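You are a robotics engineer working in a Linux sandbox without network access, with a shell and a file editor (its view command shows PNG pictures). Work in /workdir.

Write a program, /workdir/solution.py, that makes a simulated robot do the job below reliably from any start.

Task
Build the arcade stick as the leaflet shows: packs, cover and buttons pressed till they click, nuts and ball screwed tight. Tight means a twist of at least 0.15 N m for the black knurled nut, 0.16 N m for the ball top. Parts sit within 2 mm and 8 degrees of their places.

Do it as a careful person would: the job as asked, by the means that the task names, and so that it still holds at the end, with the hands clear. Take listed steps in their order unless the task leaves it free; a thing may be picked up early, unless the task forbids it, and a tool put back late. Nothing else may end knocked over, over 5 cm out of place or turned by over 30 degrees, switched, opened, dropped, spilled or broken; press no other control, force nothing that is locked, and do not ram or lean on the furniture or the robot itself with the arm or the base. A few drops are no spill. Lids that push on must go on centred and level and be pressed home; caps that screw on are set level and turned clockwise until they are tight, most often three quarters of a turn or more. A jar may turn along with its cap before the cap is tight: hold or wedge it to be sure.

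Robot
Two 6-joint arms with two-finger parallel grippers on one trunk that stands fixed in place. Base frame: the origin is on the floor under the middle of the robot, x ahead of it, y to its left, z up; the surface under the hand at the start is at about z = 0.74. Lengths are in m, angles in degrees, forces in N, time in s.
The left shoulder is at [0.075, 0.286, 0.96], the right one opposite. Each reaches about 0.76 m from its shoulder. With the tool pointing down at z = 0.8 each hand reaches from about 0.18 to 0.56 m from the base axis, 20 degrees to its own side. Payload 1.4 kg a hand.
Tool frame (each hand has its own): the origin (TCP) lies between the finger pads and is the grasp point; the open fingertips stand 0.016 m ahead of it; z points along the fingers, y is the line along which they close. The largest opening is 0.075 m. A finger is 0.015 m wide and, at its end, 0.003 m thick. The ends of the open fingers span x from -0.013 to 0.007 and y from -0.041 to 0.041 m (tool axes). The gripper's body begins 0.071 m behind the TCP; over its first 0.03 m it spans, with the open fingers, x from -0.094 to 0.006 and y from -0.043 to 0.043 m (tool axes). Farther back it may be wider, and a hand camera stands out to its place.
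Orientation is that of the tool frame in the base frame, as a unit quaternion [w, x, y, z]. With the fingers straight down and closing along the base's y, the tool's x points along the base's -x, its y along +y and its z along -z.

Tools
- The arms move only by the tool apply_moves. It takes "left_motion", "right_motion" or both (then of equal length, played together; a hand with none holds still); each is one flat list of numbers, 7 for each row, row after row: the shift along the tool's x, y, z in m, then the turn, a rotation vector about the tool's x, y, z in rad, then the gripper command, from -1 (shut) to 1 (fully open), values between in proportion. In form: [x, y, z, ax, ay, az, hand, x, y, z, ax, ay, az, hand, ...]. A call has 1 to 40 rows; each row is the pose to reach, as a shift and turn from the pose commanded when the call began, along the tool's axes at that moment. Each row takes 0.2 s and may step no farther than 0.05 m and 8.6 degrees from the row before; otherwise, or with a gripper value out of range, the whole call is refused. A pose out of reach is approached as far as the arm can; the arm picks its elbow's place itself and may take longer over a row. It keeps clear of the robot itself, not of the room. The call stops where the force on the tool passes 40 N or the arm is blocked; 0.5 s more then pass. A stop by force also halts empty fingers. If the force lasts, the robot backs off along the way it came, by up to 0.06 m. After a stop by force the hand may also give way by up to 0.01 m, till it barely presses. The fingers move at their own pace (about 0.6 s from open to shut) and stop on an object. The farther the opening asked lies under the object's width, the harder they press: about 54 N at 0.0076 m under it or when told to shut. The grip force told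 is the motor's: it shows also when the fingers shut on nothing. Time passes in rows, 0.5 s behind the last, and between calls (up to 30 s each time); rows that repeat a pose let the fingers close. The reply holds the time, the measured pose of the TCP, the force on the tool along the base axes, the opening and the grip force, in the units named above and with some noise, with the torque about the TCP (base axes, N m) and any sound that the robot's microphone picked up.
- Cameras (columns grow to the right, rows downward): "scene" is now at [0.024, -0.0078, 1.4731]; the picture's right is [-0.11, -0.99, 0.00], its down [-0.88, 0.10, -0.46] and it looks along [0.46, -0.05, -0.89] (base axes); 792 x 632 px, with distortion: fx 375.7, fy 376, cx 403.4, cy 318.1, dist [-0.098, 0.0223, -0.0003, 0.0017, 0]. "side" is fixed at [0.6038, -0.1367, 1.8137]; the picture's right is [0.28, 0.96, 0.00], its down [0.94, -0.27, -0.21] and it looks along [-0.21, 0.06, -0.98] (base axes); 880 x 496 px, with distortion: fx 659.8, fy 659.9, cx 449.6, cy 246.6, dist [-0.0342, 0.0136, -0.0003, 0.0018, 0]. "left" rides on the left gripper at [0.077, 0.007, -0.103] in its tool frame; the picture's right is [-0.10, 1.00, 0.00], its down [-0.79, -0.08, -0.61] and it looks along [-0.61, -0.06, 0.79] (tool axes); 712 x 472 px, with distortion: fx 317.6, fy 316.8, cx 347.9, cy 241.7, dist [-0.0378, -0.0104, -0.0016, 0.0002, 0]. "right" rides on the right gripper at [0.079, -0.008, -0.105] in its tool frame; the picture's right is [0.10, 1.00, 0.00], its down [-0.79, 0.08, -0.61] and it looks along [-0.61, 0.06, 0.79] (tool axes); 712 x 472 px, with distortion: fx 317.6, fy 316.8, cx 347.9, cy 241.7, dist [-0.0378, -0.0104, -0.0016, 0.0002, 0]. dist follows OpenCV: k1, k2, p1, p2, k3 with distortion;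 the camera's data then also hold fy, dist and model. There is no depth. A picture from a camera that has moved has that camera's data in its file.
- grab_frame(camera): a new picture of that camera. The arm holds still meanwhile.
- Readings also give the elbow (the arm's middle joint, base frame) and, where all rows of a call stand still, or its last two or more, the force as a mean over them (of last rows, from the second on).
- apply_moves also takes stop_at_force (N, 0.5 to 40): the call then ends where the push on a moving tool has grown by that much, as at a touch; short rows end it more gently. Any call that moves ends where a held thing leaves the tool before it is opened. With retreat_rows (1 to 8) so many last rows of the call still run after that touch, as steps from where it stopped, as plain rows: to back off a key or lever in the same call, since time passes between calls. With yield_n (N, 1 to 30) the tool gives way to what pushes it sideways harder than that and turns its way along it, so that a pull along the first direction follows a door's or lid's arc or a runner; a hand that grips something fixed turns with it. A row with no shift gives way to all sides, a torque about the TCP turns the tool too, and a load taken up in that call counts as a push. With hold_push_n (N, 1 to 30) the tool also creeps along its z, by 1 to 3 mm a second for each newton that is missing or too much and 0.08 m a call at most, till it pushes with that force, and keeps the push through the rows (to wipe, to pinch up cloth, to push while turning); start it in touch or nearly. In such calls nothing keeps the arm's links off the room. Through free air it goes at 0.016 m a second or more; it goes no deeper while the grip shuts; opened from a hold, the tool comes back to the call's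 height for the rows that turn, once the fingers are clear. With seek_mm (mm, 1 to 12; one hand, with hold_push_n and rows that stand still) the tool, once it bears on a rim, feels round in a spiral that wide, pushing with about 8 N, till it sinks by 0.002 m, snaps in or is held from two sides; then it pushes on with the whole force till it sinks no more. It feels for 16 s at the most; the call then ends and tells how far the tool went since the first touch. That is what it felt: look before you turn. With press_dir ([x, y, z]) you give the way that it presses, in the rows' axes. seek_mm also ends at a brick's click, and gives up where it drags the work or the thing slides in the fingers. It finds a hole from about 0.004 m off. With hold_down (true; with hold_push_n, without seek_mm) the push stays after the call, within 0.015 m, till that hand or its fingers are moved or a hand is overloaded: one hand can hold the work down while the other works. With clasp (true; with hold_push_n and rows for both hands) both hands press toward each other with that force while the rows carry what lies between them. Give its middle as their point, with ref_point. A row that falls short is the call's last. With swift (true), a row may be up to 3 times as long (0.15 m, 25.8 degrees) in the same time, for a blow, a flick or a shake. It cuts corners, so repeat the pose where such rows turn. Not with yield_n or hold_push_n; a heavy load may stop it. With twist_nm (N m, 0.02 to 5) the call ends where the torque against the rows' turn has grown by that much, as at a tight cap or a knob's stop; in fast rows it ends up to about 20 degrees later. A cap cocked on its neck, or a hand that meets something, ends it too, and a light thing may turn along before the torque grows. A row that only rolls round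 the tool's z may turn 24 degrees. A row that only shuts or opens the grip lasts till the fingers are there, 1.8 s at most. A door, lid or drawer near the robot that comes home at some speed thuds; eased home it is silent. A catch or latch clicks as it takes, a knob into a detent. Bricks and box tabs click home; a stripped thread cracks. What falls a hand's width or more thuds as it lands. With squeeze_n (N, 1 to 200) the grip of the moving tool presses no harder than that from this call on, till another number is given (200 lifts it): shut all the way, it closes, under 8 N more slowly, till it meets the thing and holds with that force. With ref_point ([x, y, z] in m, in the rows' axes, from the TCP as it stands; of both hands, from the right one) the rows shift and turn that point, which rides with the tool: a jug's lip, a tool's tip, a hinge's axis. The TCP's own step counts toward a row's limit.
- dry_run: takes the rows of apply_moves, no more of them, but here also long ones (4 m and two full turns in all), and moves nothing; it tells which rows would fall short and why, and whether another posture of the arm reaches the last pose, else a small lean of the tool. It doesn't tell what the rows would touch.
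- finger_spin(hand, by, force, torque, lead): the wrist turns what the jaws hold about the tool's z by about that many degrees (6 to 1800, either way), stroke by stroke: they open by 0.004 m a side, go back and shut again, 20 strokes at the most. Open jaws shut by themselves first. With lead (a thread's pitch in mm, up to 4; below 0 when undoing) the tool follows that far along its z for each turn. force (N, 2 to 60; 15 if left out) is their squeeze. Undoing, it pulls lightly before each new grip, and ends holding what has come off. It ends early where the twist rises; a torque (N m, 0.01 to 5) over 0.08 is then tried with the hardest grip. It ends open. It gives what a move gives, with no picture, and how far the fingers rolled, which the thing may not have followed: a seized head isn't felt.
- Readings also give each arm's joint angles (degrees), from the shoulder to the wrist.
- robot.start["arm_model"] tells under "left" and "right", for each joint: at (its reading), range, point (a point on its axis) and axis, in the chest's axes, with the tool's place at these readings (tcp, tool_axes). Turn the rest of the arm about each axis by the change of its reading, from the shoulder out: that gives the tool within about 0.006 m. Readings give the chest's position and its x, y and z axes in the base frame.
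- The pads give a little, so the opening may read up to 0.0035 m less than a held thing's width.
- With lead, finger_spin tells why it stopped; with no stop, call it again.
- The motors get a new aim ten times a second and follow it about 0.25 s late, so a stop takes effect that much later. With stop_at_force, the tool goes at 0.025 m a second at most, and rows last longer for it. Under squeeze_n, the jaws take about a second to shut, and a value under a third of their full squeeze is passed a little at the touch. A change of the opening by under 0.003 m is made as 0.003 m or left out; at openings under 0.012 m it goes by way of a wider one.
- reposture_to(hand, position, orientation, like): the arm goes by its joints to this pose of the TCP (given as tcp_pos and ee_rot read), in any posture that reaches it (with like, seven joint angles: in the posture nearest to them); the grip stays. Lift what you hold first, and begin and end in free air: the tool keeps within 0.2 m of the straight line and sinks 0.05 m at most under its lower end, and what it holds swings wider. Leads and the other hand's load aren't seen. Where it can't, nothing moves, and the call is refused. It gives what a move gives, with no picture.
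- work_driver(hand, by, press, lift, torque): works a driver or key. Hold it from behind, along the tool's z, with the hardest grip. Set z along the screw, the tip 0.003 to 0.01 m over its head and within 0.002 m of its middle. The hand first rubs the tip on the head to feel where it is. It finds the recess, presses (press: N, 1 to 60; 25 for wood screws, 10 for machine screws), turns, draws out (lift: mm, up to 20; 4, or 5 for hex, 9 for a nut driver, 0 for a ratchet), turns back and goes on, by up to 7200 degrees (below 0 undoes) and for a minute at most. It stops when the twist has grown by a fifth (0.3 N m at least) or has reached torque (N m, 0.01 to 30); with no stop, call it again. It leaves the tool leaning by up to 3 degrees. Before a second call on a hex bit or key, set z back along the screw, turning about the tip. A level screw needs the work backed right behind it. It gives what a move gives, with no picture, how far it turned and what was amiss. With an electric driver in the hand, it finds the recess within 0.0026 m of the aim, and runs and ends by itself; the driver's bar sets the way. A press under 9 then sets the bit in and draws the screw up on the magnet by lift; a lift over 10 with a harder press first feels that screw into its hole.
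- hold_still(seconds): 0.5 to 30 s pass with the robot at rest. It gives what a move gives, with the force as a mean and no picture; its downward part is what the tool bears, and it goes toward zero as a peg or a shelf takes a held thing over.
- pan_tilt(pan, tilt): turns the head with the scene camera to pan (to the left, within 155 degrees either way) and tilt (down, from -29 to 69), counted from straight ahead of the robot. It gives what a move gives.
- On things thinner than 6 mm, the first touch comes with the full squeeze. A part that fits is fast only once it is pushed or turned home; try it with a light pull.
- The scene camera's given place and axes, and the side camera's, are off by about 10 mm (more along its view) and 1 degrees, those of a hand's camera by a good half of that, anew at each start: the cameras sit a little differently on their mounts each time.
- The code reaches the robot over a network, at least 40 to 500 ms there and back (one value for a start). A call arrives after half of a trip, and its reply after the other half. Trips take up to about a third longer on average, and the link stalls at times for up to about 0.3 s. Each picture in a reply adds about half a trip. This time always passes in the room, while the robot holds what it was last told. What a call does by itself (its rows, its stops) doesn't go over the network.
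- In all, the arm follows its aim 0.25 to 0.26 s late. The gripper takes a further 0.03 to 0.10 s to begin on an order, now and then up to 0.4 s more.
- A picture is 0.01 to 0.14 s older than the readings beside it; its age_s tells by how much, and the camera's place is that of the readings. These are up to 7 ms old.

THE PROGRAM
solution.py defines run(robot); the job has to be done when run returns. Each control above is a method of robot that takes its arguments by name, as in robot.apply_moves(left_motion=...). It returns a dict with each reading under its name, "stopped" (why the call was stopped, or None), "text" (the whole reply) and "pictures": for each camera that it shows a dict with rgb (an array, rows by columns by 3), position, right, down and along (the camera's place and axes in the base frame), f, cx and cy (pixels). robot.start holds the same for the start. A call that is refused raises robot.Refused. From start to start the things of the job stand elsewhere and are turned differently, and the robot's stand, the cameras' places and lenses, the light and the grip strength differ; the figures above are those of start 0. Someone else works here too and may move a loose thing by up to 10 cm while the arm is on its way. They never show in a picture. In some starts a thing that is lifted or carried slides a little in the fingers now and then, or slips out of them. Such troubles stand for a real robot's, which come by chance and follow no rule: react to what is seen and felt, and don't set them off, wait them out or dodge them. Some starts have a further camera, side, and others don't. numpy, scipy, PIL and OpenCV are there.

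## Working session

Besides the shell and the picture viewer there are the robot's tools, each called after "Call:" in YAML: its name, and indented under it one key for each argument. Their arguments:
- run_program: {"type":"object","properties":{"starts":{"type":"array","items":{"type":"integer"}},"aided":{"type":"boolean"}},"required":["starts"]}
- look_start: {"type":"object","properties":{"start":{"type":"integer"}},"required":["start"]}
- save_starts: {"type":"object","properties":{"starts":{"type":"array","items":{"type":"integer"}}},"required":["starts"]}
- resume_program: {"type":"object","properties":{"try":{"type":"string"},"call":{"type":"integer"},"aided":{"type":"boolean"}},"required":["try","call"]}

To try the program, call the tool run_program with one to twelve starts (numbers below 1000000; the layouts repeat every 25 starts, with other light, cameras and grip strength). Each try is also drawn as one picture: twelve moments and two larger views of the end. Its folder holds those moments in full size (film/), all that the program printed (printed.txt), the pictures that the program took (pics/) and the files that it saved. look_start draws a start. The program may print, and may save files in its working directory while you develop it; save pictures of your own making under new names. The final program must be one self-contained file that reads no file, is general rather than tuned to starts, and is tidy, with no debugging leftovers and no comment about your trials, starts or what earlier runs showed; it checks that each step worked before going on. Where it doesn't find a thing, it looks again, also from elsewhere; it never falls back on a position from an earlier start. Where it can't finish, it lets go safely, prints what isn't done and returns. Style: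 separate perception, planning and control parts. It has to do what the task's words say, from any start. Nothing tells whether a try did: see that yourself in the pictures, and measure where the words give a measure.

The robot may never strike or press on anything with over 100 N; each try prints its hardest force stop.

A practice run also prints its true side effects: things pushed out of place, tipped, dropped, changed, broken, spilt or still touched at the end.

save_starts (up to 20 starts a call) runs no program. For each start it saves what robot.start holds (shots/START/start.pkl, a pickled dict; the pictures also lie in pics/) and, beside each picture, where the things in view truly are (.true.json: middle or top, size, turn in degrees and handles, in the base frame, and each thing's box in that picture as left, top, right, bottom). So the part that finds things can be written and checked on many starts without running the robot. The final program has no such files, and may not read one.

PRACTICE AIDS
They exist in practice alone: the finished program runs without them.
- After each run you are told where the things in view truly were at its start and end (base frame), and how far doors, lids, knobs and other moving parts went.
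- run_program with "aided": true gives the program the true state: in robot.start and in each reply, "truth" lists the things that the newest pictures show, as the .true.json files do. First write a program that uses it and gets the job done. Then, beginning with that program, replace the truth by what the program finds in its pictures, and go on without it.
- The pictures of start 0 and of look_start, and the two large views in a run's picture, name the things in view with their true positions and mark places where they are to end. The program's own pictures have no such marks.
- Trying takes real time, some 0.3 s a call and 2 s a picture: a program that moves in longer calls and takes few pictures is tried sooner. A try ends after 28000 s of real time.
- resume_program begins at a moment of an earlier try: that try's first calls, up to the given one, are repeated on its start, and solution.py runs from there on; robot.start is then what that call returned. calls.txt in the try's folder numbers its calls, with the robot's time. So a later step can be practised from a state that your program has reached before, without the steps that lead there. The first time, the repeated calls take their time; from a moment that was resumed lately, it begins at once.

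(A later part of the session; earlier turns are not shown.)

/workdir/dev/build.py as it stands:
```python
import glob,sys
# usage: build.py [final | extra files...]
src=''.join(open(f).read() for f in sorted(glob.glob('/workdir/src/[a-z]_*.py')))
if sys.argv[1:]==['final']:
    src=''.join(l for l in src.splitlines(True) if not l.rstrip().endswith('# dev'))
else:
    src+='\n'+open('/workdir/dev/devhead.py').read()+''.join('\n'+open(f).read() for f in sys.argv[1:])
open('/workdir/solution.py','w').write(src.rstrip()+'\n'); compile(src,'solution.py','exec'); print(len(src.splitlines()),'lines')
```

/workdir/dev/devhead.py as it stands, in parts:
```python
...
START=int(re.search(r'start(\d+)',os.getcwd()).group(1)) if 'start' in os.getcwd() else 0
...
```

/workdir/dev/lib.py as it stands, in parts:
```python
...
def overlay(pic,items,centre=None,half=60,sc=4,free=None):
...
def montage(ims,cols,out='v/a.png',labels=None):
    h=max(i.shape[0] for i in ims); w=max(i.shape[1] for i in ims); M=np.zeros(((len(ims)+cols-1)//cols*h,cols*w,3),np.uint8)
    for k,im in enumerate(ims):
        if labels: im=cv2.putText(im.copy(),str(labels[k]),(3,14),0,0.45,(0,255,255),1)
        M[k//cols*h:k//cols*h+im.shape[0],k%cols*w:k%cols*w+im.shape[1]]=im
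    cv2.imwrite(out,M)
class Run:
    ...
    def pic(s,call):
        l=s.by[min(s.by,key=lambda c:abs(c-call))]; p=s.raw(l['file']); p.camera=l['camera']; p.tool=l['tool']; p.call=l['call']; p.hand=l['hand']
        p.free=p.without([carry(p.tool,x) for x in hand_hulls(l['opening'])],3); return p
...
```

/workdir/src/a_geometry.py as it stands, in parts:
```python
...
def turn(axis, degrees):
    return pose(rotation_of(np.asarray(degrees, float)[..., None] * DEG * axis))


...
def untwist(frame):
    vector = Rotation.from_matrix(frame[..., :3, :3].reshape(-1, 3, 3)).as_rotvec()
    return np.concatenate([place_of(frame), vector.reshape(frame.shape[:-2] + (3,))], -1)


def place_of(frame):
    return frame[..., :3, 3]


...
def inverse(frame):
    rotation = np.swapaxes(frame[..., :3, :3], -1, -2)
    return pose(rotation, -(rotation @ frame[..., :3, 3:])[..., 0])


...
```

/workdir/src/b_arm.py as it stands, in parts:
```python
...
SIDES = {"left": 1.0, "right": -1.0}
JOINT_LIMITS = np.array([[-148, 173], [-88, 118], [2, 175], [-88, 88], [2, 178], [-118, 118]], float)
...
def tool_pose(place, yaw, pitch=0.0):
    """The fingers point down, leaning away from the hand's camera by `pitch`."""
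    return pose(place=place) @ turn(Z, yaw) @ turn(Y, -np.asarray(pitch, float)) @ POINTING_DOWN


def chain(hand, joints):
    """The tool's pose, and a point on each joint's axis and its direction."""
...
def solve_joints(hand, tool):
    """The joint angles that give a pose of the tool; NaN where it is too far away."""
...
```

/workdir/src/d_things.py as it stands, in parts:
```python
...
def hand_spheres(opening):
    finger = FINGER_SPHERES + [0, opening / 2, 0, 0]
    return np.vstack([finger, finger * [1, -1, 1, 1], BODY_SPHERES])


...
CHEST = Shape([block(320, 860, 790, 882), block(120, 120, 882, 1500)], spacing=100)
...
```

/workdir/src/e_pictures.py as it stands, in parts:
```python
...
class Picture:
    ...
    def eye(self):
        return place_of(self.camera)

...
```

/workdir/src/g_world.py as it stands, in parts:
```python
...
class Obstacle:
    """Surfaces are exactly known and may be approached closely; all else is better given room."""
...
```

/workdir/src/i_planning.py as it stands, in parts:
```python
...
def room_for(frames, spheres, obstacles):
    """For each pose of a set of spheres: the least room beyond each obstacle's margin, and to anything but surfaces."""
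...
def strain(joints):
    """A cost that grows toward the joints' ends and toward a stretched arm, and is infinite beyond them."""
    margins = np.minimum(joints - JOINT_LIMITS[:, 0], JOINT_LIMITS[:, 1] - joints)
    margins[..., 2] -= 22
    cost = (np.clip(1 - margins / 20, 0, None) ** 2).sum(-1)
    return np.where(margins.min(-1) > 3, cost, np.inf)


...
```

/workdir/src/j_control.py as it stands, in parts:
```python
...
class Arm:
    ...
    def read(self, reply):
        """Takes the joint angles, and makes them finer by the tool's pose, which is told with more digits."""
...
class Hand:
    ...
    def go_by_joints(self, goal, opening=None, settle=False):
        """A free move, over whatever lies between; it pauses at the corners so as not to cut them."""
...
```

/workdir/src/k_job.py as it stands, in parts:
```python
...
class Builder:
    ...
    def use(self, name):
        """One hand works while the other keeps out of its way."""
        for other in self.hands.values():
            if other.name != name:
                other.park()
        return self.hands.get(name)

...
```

View /workdir/v/a.png

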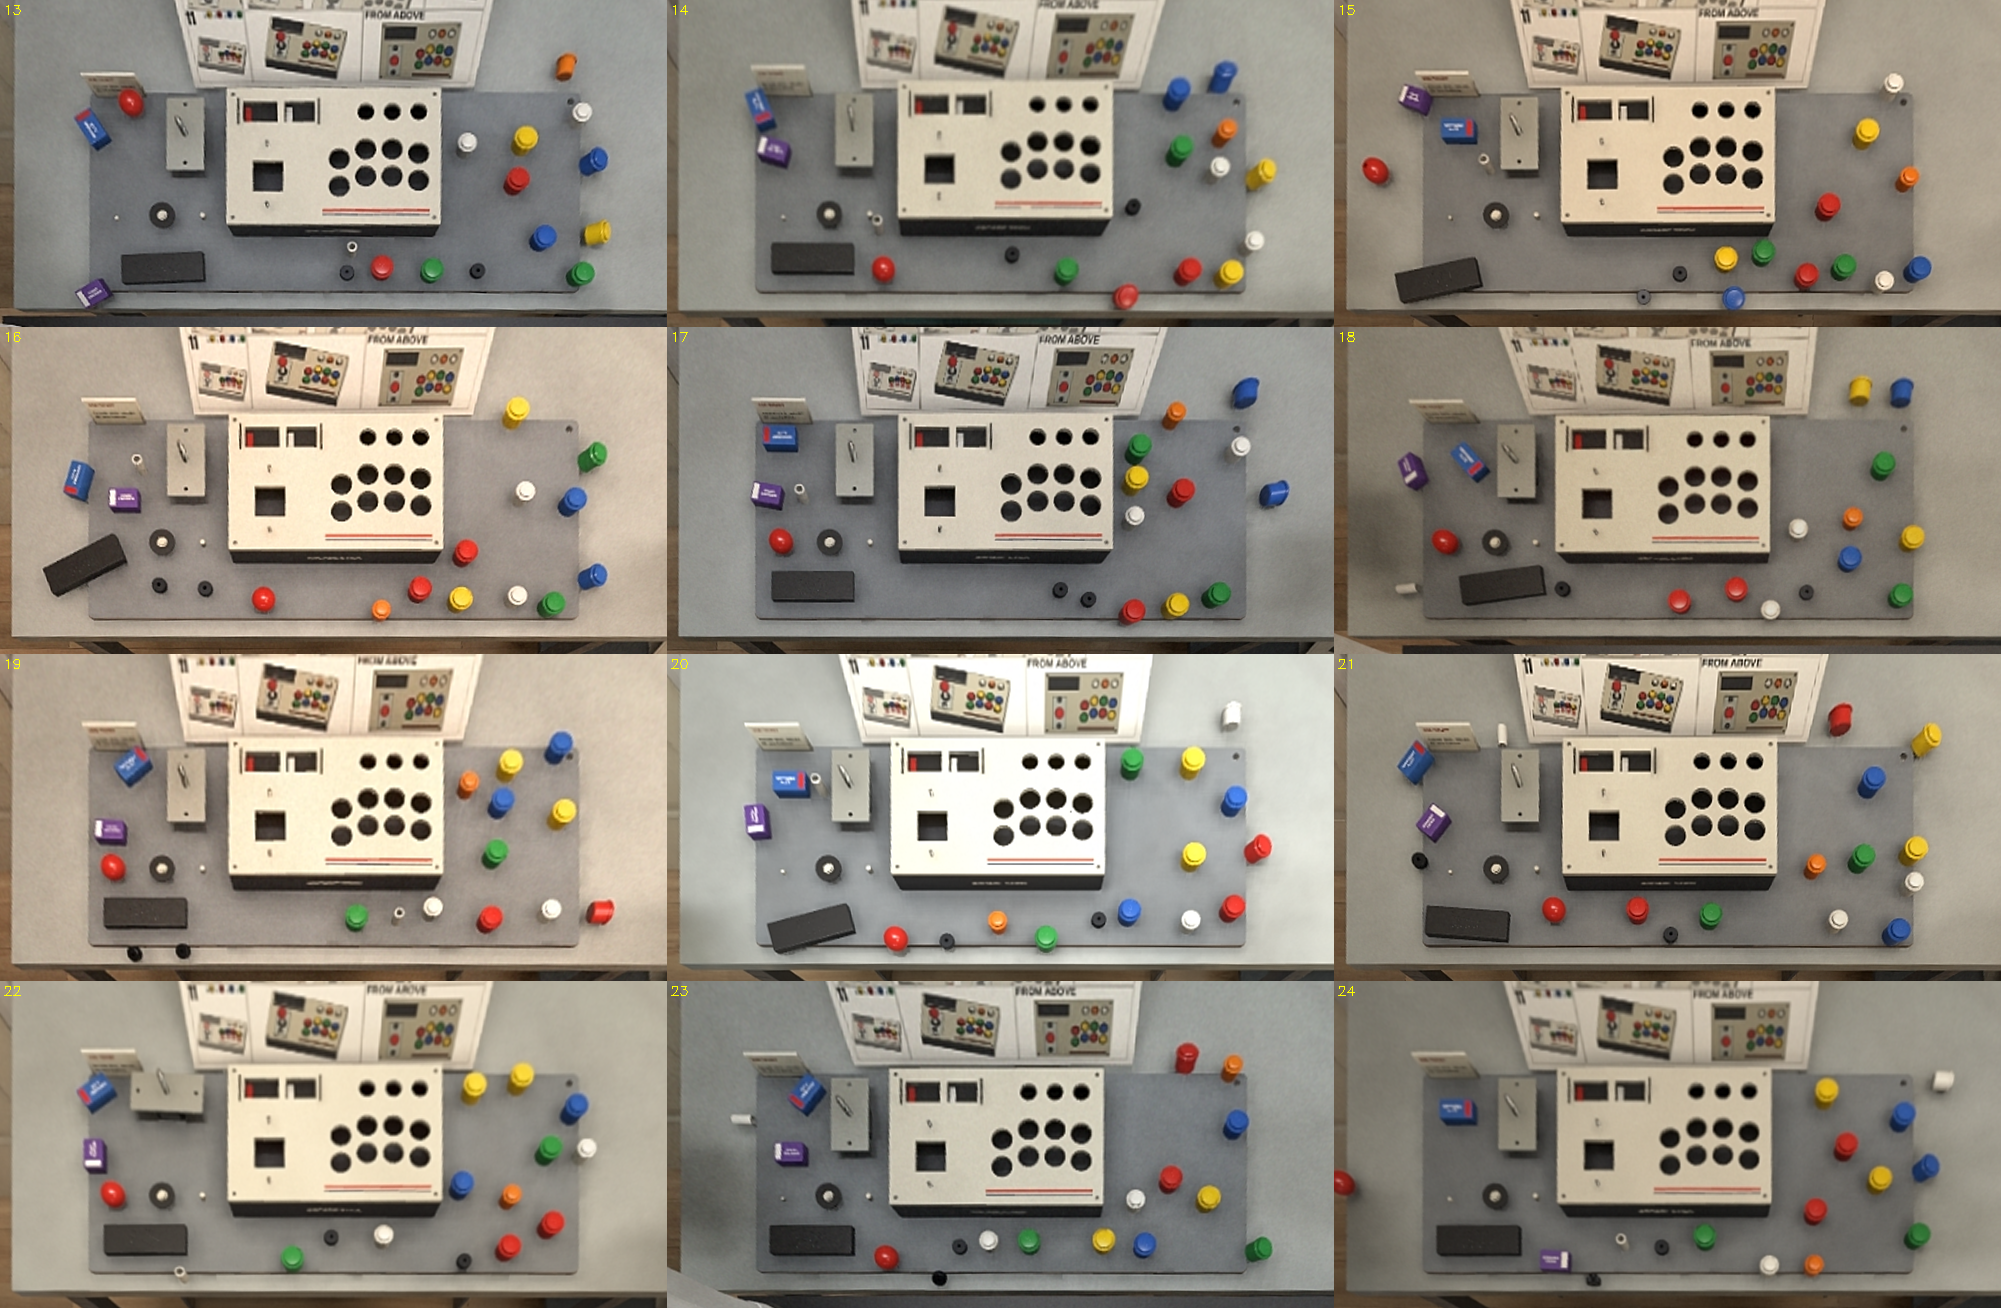

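```bash
cd /workdir && cat > dev/e9.py <<'EOF'
def main(robot):
    b=Builder(robot); name='left' if START%2 else 'right'; h=b.use(name); a=h.arm; sg=SIDES[name]; rng=np.random.default_rng(START); n=0
    h.go_by_joints(solve_joints(name,tool_pose([.36,.15*sg,.9],0)))
    while n<330:
        if START<4: T=tool_pose([rng.uniform(.19,.29),sg*rng.uniform(-.15,.5),rng.uniform(.755,.9)],rng.uniform(0,360),rng.uniform(-40,55))@turn(X,rng.uniform(-25,25))
        else: T=tool_pose([rng.uniform(.2,.75),sg*rng.uniform(-.25,.6),rng.uniform(.755,.9)],rng.uniform(0,360),rng.uniform(-60,70))@turn(X,rng.uniform(-35,35))
        q=solve_joints(name,T)
        if not np.isfinite(q).all() or (q<JOINT_LIMITS[:,0]).any() or (q>JOINT_LIMITS[:,1]).any(): continue
        room=room_for(T[None],hand_spheres(.05),[Obstacle(CHEST,np.eye(4),.025)])[0][0]
        if START<4 and not -.04<room<.0199: continue
        if START>=4 and np.isfinite(strain(q)) and strain(q)<.6: continue
        qs=np.linspace(a.aim,q,5)[1:]; st=untwist(inverse(chain(name,a.aim)[0])@chain(name,qs)[0])
        try: r=robot.r.dry_run(**{name+'_motion':np.c_[st,np.full(4,.33)].ravel().tolist()})
        except Exception as e: r=dict(text=str(e))
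        LOG.append(dict(tag='dry',hand=name,q=q,text=r['text'])); n+=1
EOF
python3 dev/build.py dev/e9.py; python3 -c "
exec(open('dev/lib.py').read())
ims=[]
for d in ('012_start349','011_start332','011_start327','011_start336','011_start330','011_start334'):
    R=Run(d)
    for l in R.L:
        if l['tag']=='target' and l['kind']=='ball top': ims.append(overlay(R.pic(l['number']),[],place_of(l['frame']),80,2))
montage(ims,6)
"
```

```text
1611 lines
```

Call:
run_program:
  starts: [1,2,3,5,6]

```text
start 1: the program ran to its end; ended at 39 s after 334 calls; force stops 0; side effects: none; picture: runs/013_start1/film.png
truly, at the start (base frame, m): lever unit middle [0.445, 0.325, 0.782], turned -90.0 degrees; shaft sleeve middle [0.387, 0.47, 0.762], turned 24.0 degrees; dust washer middle [0.335, 0.365, 0.758], turned -90.0 degrees; battery pack middle [0.49, 0.437, 0.757], turned -67.0 degrees; encoder module middle [0.397, 0.42, 0.757], turned -90.0 degrees; bay cover middle [0.24, 0.344, 0.755], turned 84.0 degrees; black knurled nut middle [0.253, 0.159, 0.755], turned 8.0 degrees; black knurled nut middle [0.341, 0.319, 0.755], turned 83.0 degrees; ball top middle [0.246, 0.448, 0.765], turned -73.0 degrees; small white button middle [0.375, -0.229, 0.762], turned -137.0 degrees; small orange button middle [0.261, -0.24, 0.762], turned 95.0 degrees; small white button middle [0.441, -0.152, 0.762], turned 134.0 degrees; large red button middle [0.254, 0.052, 0.762], turned 18.0 degrees; large yellow button middle [0.454, -0.083, 0.762], turned 158.0 degrees; large green button middle [0.254, -0.028, 0.762], turned 153.0 degrees; large blue button middle [0.316, -0.235, 0.762], turned -15.0 degrees
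truly, at the end (base frame, m): lever unit middle [0.445, 0.325, 0.782], turned -90.0 degrees; shaft sleeve middle [0.387, 0.47, 0.762], turned 24.0 degrees; dust washer middle [0.335, 0.365, 0.758], turned -90.0 degrees; battery pack middle [0.49, 0.437, 0.757], turned -67.0 degrees; encoder module middle [0.397, 0.42, 0.757], turned -90.0 degrees; bay cover middle [0.24, 0.344, 0.755], turned 84.0 degrees; black knurled nut middle [0.253, 0.159, 0.755], turned 8.0 degrees; black knurled nut middle [0.341, 0.319, 0.755], turned 83.0 degrees; ball top middle [0.246, 0.448, 0.765], turned -73.0 degrees; small white button middle [0.375, -0.229, 0.762], turned -137.0 degrees; small orange button middle [0.261, -0.24, 0.762], turned 95.0 degrees; small white button middle [0.441, -0.152, 0.762], turned 134.0 degrees; large red button middle [0.254, 0.052, 0.762], turned 18.0 degrees; large yellow button middle [0.454, -0.083, 0.762], turned 158.0 degrees; large green button middle [0.254, -0.028, 0.762], turned 153.0 degrees; large blue button middle [0.316, -0.235, 0.762], turned -15.0 degrees

start 2: the program ran to its end; ended at 43 s after 334 calls; force stops 0; side effects: none; picture: runs/013_start2/film.png
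truly, at the start (base frame, m): lever unit middle [0.541, 0.333, 0.782], turned -60.0 degrees; shaft sleeve middle [0.435, 0.305, 0.762], turned -90.0 degrees; dust washer middle [0.435, 0.365, 0.758], turned -90.0 degrees; battery pack middle [0.557, 0.488, 0.755], turned -171.0 degrees; encoder module middle [0.497, 0.42, 0.757], turned -90.0 degrees; bay cover middle [0.339, 0.256, 0.755], turned -98.0 degrees; black knurled nut middle [0.316, -0.162, 0.748], turned -172.0 degrees; black knurled nut middle [0.353, -0.001, 0.755], turned 166.0 degrees; ball top middle [0.471, 0.565, 0.758], turned 55.0 degrees; small white button middle [0.371, -0.116, 0.762], turned -123.0 degrees; small orange button middle [0.578, -0.139, 0.762], turned 142.0 degrees; small white button middle [0.493, -0.14, 0.762], turned -71.0 degrees; large red button middle [0.436, -0.274, 0.758], turned 143.0 degrees; large yellow button middle [0.454, -0.209, 0.762], turned -137.0 degrees; large green button middle [0.637, -0.193, 0.758], turned 64.0 degrees; large blue button middle [0.364, -0.198, 0.762], turned 143.0 degrees
truly, at the end (base frame, m): lever unit middle [0.541, 0.333, 0.782], turned -60.0 degrees; shaft sleeve middle [0.435, 0.305, 0.762], turned -90.0 degrees; dust washer middle [0.435, 0.365, 0.758], turned -90.0 degrees; battery pack middle [0.557, 0.488, 0.755], turned -171.0 degrees; encoder module middle [0.497, 0.42, 0.757], turned -90.0 degrees; bay cover middle [0.339, 0.256, 0.755], turned -98.0 degrees; black knurled nut middle [0.316, -0.162, 0.748], turned -172.0 degrees; black knurled nut middle [0.353, -0.001, 0.755], turned 166.0 degrees; ball top middle [0.471, 0.565, 0.758], turned 55.0 degrees; small white button middle [0.371, -0.116, 0.762],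 turned -123.0 degrees; small orange button middle [0.578, -0.139, 0.762], turned 142.0 degrees; small white button middle [0.493, -0.14, 0.762], turned -71.0 degrees; large red button middle [0.436, -0.274, 0.758], turned 143.0 degrees; large yellow button middle [0.454, -0.209, 0.762], turned -137.0 degrees; large green button middle [0.637, -0.193, 0.758], turned 64.0 degrees; large blue button middle [0.364, -0.198, 0.762], turned 143.0 degrees

start 3: the program ran to its end; ended at 69 s after 334 calls; force stops 0; side effects: none; picture: runs/013_start3/film.png
truly, at the start (base frame, m): lever unit middle [0.545, 0.125, 0.782], turned -90.0 degrees; shaft sleeve middle [0.454, 0.1, 0.762], turned 141.0 degrees; dust washer middle [0.435, 0.165, 0.758], turned -90.0 degrees; battery pack middle [0.493, 0.288, 0.755], turned -72.0 degrees; encoder module middle [0.497, 0.22, 0.757], turned -90.0 degrees; bay cover middle [0.357, 0.261, 0.755], turned -68.0 degrees; black knurled nut middle [0.359, 0.108, 0.755], turned 127.0 degrees; black knurled nut middle [0.335, -0.092, 0.755], turned -118.0 degrees; ball top middle [0.331, 0.158, 0.765], turned 105.0 degrees; small white button middle [0.381, -0.418, 0.762], turned -110.0 degrees; small orange button middle [0.427, -0.321, 0.762], turned 161.0 degrees; small white button middle [0.375, -0.194, 0.762], turned 8.0 degrees; large red button middle [0.448, -0.432, 0.762], turned 121.0 degrees; large yellow button middle [0.662, -0.407, 0.756], turned 92.0 degrees; large green button middle [0.488, -0.314, 0.762], turned -85.0 degrees; large blue button middle [0.508, -0.412, 0.762], turned -10.0 degrees
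truly, at the end (base frame, m): lever unit middle [0.545, 0.125, 0.782], turned -90.0 degrees; shaft sleeve middle [0.454, 0.1, 0.762], turned 141.0 degrees; dust washer middle [0.435, 0.165, 0.758], turned -90.0 degrees; battery pack middle [0.493, 0.288, 0.755], turned -72.0 degrees; encoder module middle [0.497, 0.22, 0.757], turned -90.0 degrees; bay cover middle [0.357, 0.261, 0.755], turned -68.0 degrees; black knurled nut middle [0.359, 0.108, 0.755], turned 127.0 degrees; black knurled nut middle [0.335, -0.092, 0.755], turned -118.0 degrees; ball top middle [0.331, 0.158, 0.765], turned 105.0 degrees; small white button middle [0.381, -0.418, 0.762], turned -110.0 degrees; small orange button middle [0.427, -0.321, 0.762], turned 161.0 degrees; small white button middle [0.375, -0.194, 0.762], turned 8.0 degrees; large red button middle [0.448, -0.432, 0.762], turned 121.0 degrees; large yellow button middle [0.662, -0.407, 0.756], turned 92.0 degrees; large green button middle [0.488, -0.314, 0.762], turned -85.0 degrees; large blue button middle [0.508, -0.412, 0.762], turned -10.0 degrees

start 5: the program ran to its end; ended at 86 s after 334 calls; force stops 0; side effects: none; picture: runs/013_start5/film.png
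truly, at the start (base frame, m): lever unit middle [0.445, 0.275, 0.782], turned -90.0 degrees; shaft sleeve middle [0.254, 0.209, 0.762], turned 48.0 degrees; dust washer middle [0.335, 0.315, 0.758], turned -90.0 degrees; battery pack middle [0.485, 0.368, 0.757], turned -55.0 degrees; encoder module middle [0.379, 0.422, 0.757], turned -65.0 degrees; bay cover middle [0.27, 0.34, 0.755], turned -90.0 degrees; black knurled nut middle [0.245, 0.438, 0.748], turned -127.0 degrees; black knurled nut middle [0.234, 0.017, 0.755], turned 108.0 degrees; ball top middle [0.283, 0.51, 0.757], turned 63.0 degrees; small white button middle [0.246, -0.074, 0.762], turned 69.0 degrees; small orange button middle [0.328, -0.245, 0.762], turned 15.0 degrees; small white button middle [0.327, -0.197, 0.762], turned 135.0 degrees; large red button middle [0.279, -0.343, 0.756], turned -28.0 degrees; large yellow button middle [0.226, -0.146, 0.762], turned 86.0 degrees; large green button middle [0.283, -0.137, 0.762], turned -93.0 degrees; large blue button middle [0.276, -0.232, 0.762], turned -87.0 degrees
truly, at the end (base frame, m): lever unit middle [0.445, 0.275, 0.782], turned -90.0 degrees; shaft sleeve middle [0.254, 0.209, 0.762], turned 48.0 degrees; dust washer middle [0.335, 0.315, 0.758], turned -90.0 degrees; battery pack middle [0.485, 0.368, 0.757], turned -55.0 degrees; encoder module middle [0.379, 0.422, 0.757], turned -65.0 degrees; bay cover middle [0.27, 0.34, 0.755], turned -90.0 degrees; black knurled nut middle [0.245, 0.438, 0.748], turned -127.0 degrees; black knurled nut middle [0.234, 0.017, 0.755], turned 108.0 degrees; ball top middle [0.283, 0.51, 0.757], turned 63.0 degrees; small white button middle [0.246, -0.074, 0.762], turned 69.0 degrees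; small orange button middle [0.328, -0.245, 0.762], turned 15.0 degrees; small white button middle [0.327, -0.197, 0.762], turned 135.0 degrees; large red button middle [0.279, -0.343, 0.756], turned -28.0 degrees; large yellow button middle [0.226, -0.146, 0.762], turned 86.0 degrees; large green button middle [0.283, -0.137, 0.762], turned -93.0 degrees; large blue button middle [0.276, -0.232, 0.762], turned -87.0 degrees

start 6: the program ran to its end; ended at 36 s after 334 calls; force stops 0; side effects: none; picture: runs/013_start6/film.png
truly, at the start (base frame, m): lever unit middle [0.445, 0.225, 0.782], turned -90.0 degrees; shaft sleeve middle [0.538, 0.388, 0.746], turned 128.0 degrees; dust washer middle [0.335, 0.265, 0.758], turned -90.0 degrees; battery pack middle [0.479, 0.329, 0.757], turned -86.0 degrees; encoder module middle [0.425, 0.343, 0.757], turned 4.0 degrees; bay cover middle [0.27, 0.29, 0.755], turned -90.0 degrees; black knurled nut middle [0.261, -0.039, 0.755], turned 48.0 degrees; black knurled nut middle [0.277, 0.053, 0.755], turned -152.0 degrees; ball top middle [0.333, 0.335, 0.765], turned -90.0 degrees; small white button middle [0.511, -0.398, 0.753], turned 27.0 degrees; small orange button middle [0.519, -0.318, 0.762], turned 103.0 degrees; small white button middle [0.298, -0.266, 0.762], turned 167.0 degrees; large red button middle [0.43, -0.395, 0.756], turned -1.0 degrees; large yellow button middle [0.392, -0.177, 0.762], turned -154.0 degrees; large green button middle [0.398, -0.267, 0.762], turned -19.0 degrees; large blue button middle [0.248, -0.223, 0.762], turned -108.0 degrees
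truly, at the end (base frame, m): lever unit middle [0.445, 0.225, 0.782], turned -90.0 degrees; shaft sleeve middle [0.538, 0.388, 0.746], turned 128.0 degrees; dust washer middle [0.335, 0.265, 0.758], turned -90.0 degrees; battery pack middle [0.479, 0.329, 0.757], turned -86.0 degrees; encoder module middle [0.425, 0.343, 0.757], turned 4.0 degrees; bay cover middle [0.27, 0.29, 0.755], turned -90.0 degrees; black knurled nut middle [0.261, -0.039, 0.755], turned 48.0 degrees; black knurled nut middle [0.277, 0.053, 0.755], turned -152.0 degrees; ball top middle [0.333, 0.335, 0.765], turned -90.0 degrees; small white button middle [0.511, -0.398, 0.753], turned 27.0 degrees; small orange button middle [0.519, -0.318, 0.762], turned 103.0 degrees; small white button middle [0.298, -0.266, 0.762], turned 167.0 degrees; large red button middle [0.43, -0.395, 0.756], turned -1.0 degrees; large yellow button middle [0.392, -0.177, 0.762], turned -154.0 degrees; large green button middle [0.398, -0.267, 0.762], turned -19.0 degrees; large blue button middle [0.248, -0.223, 0.762], turned -108.0 degrees
```

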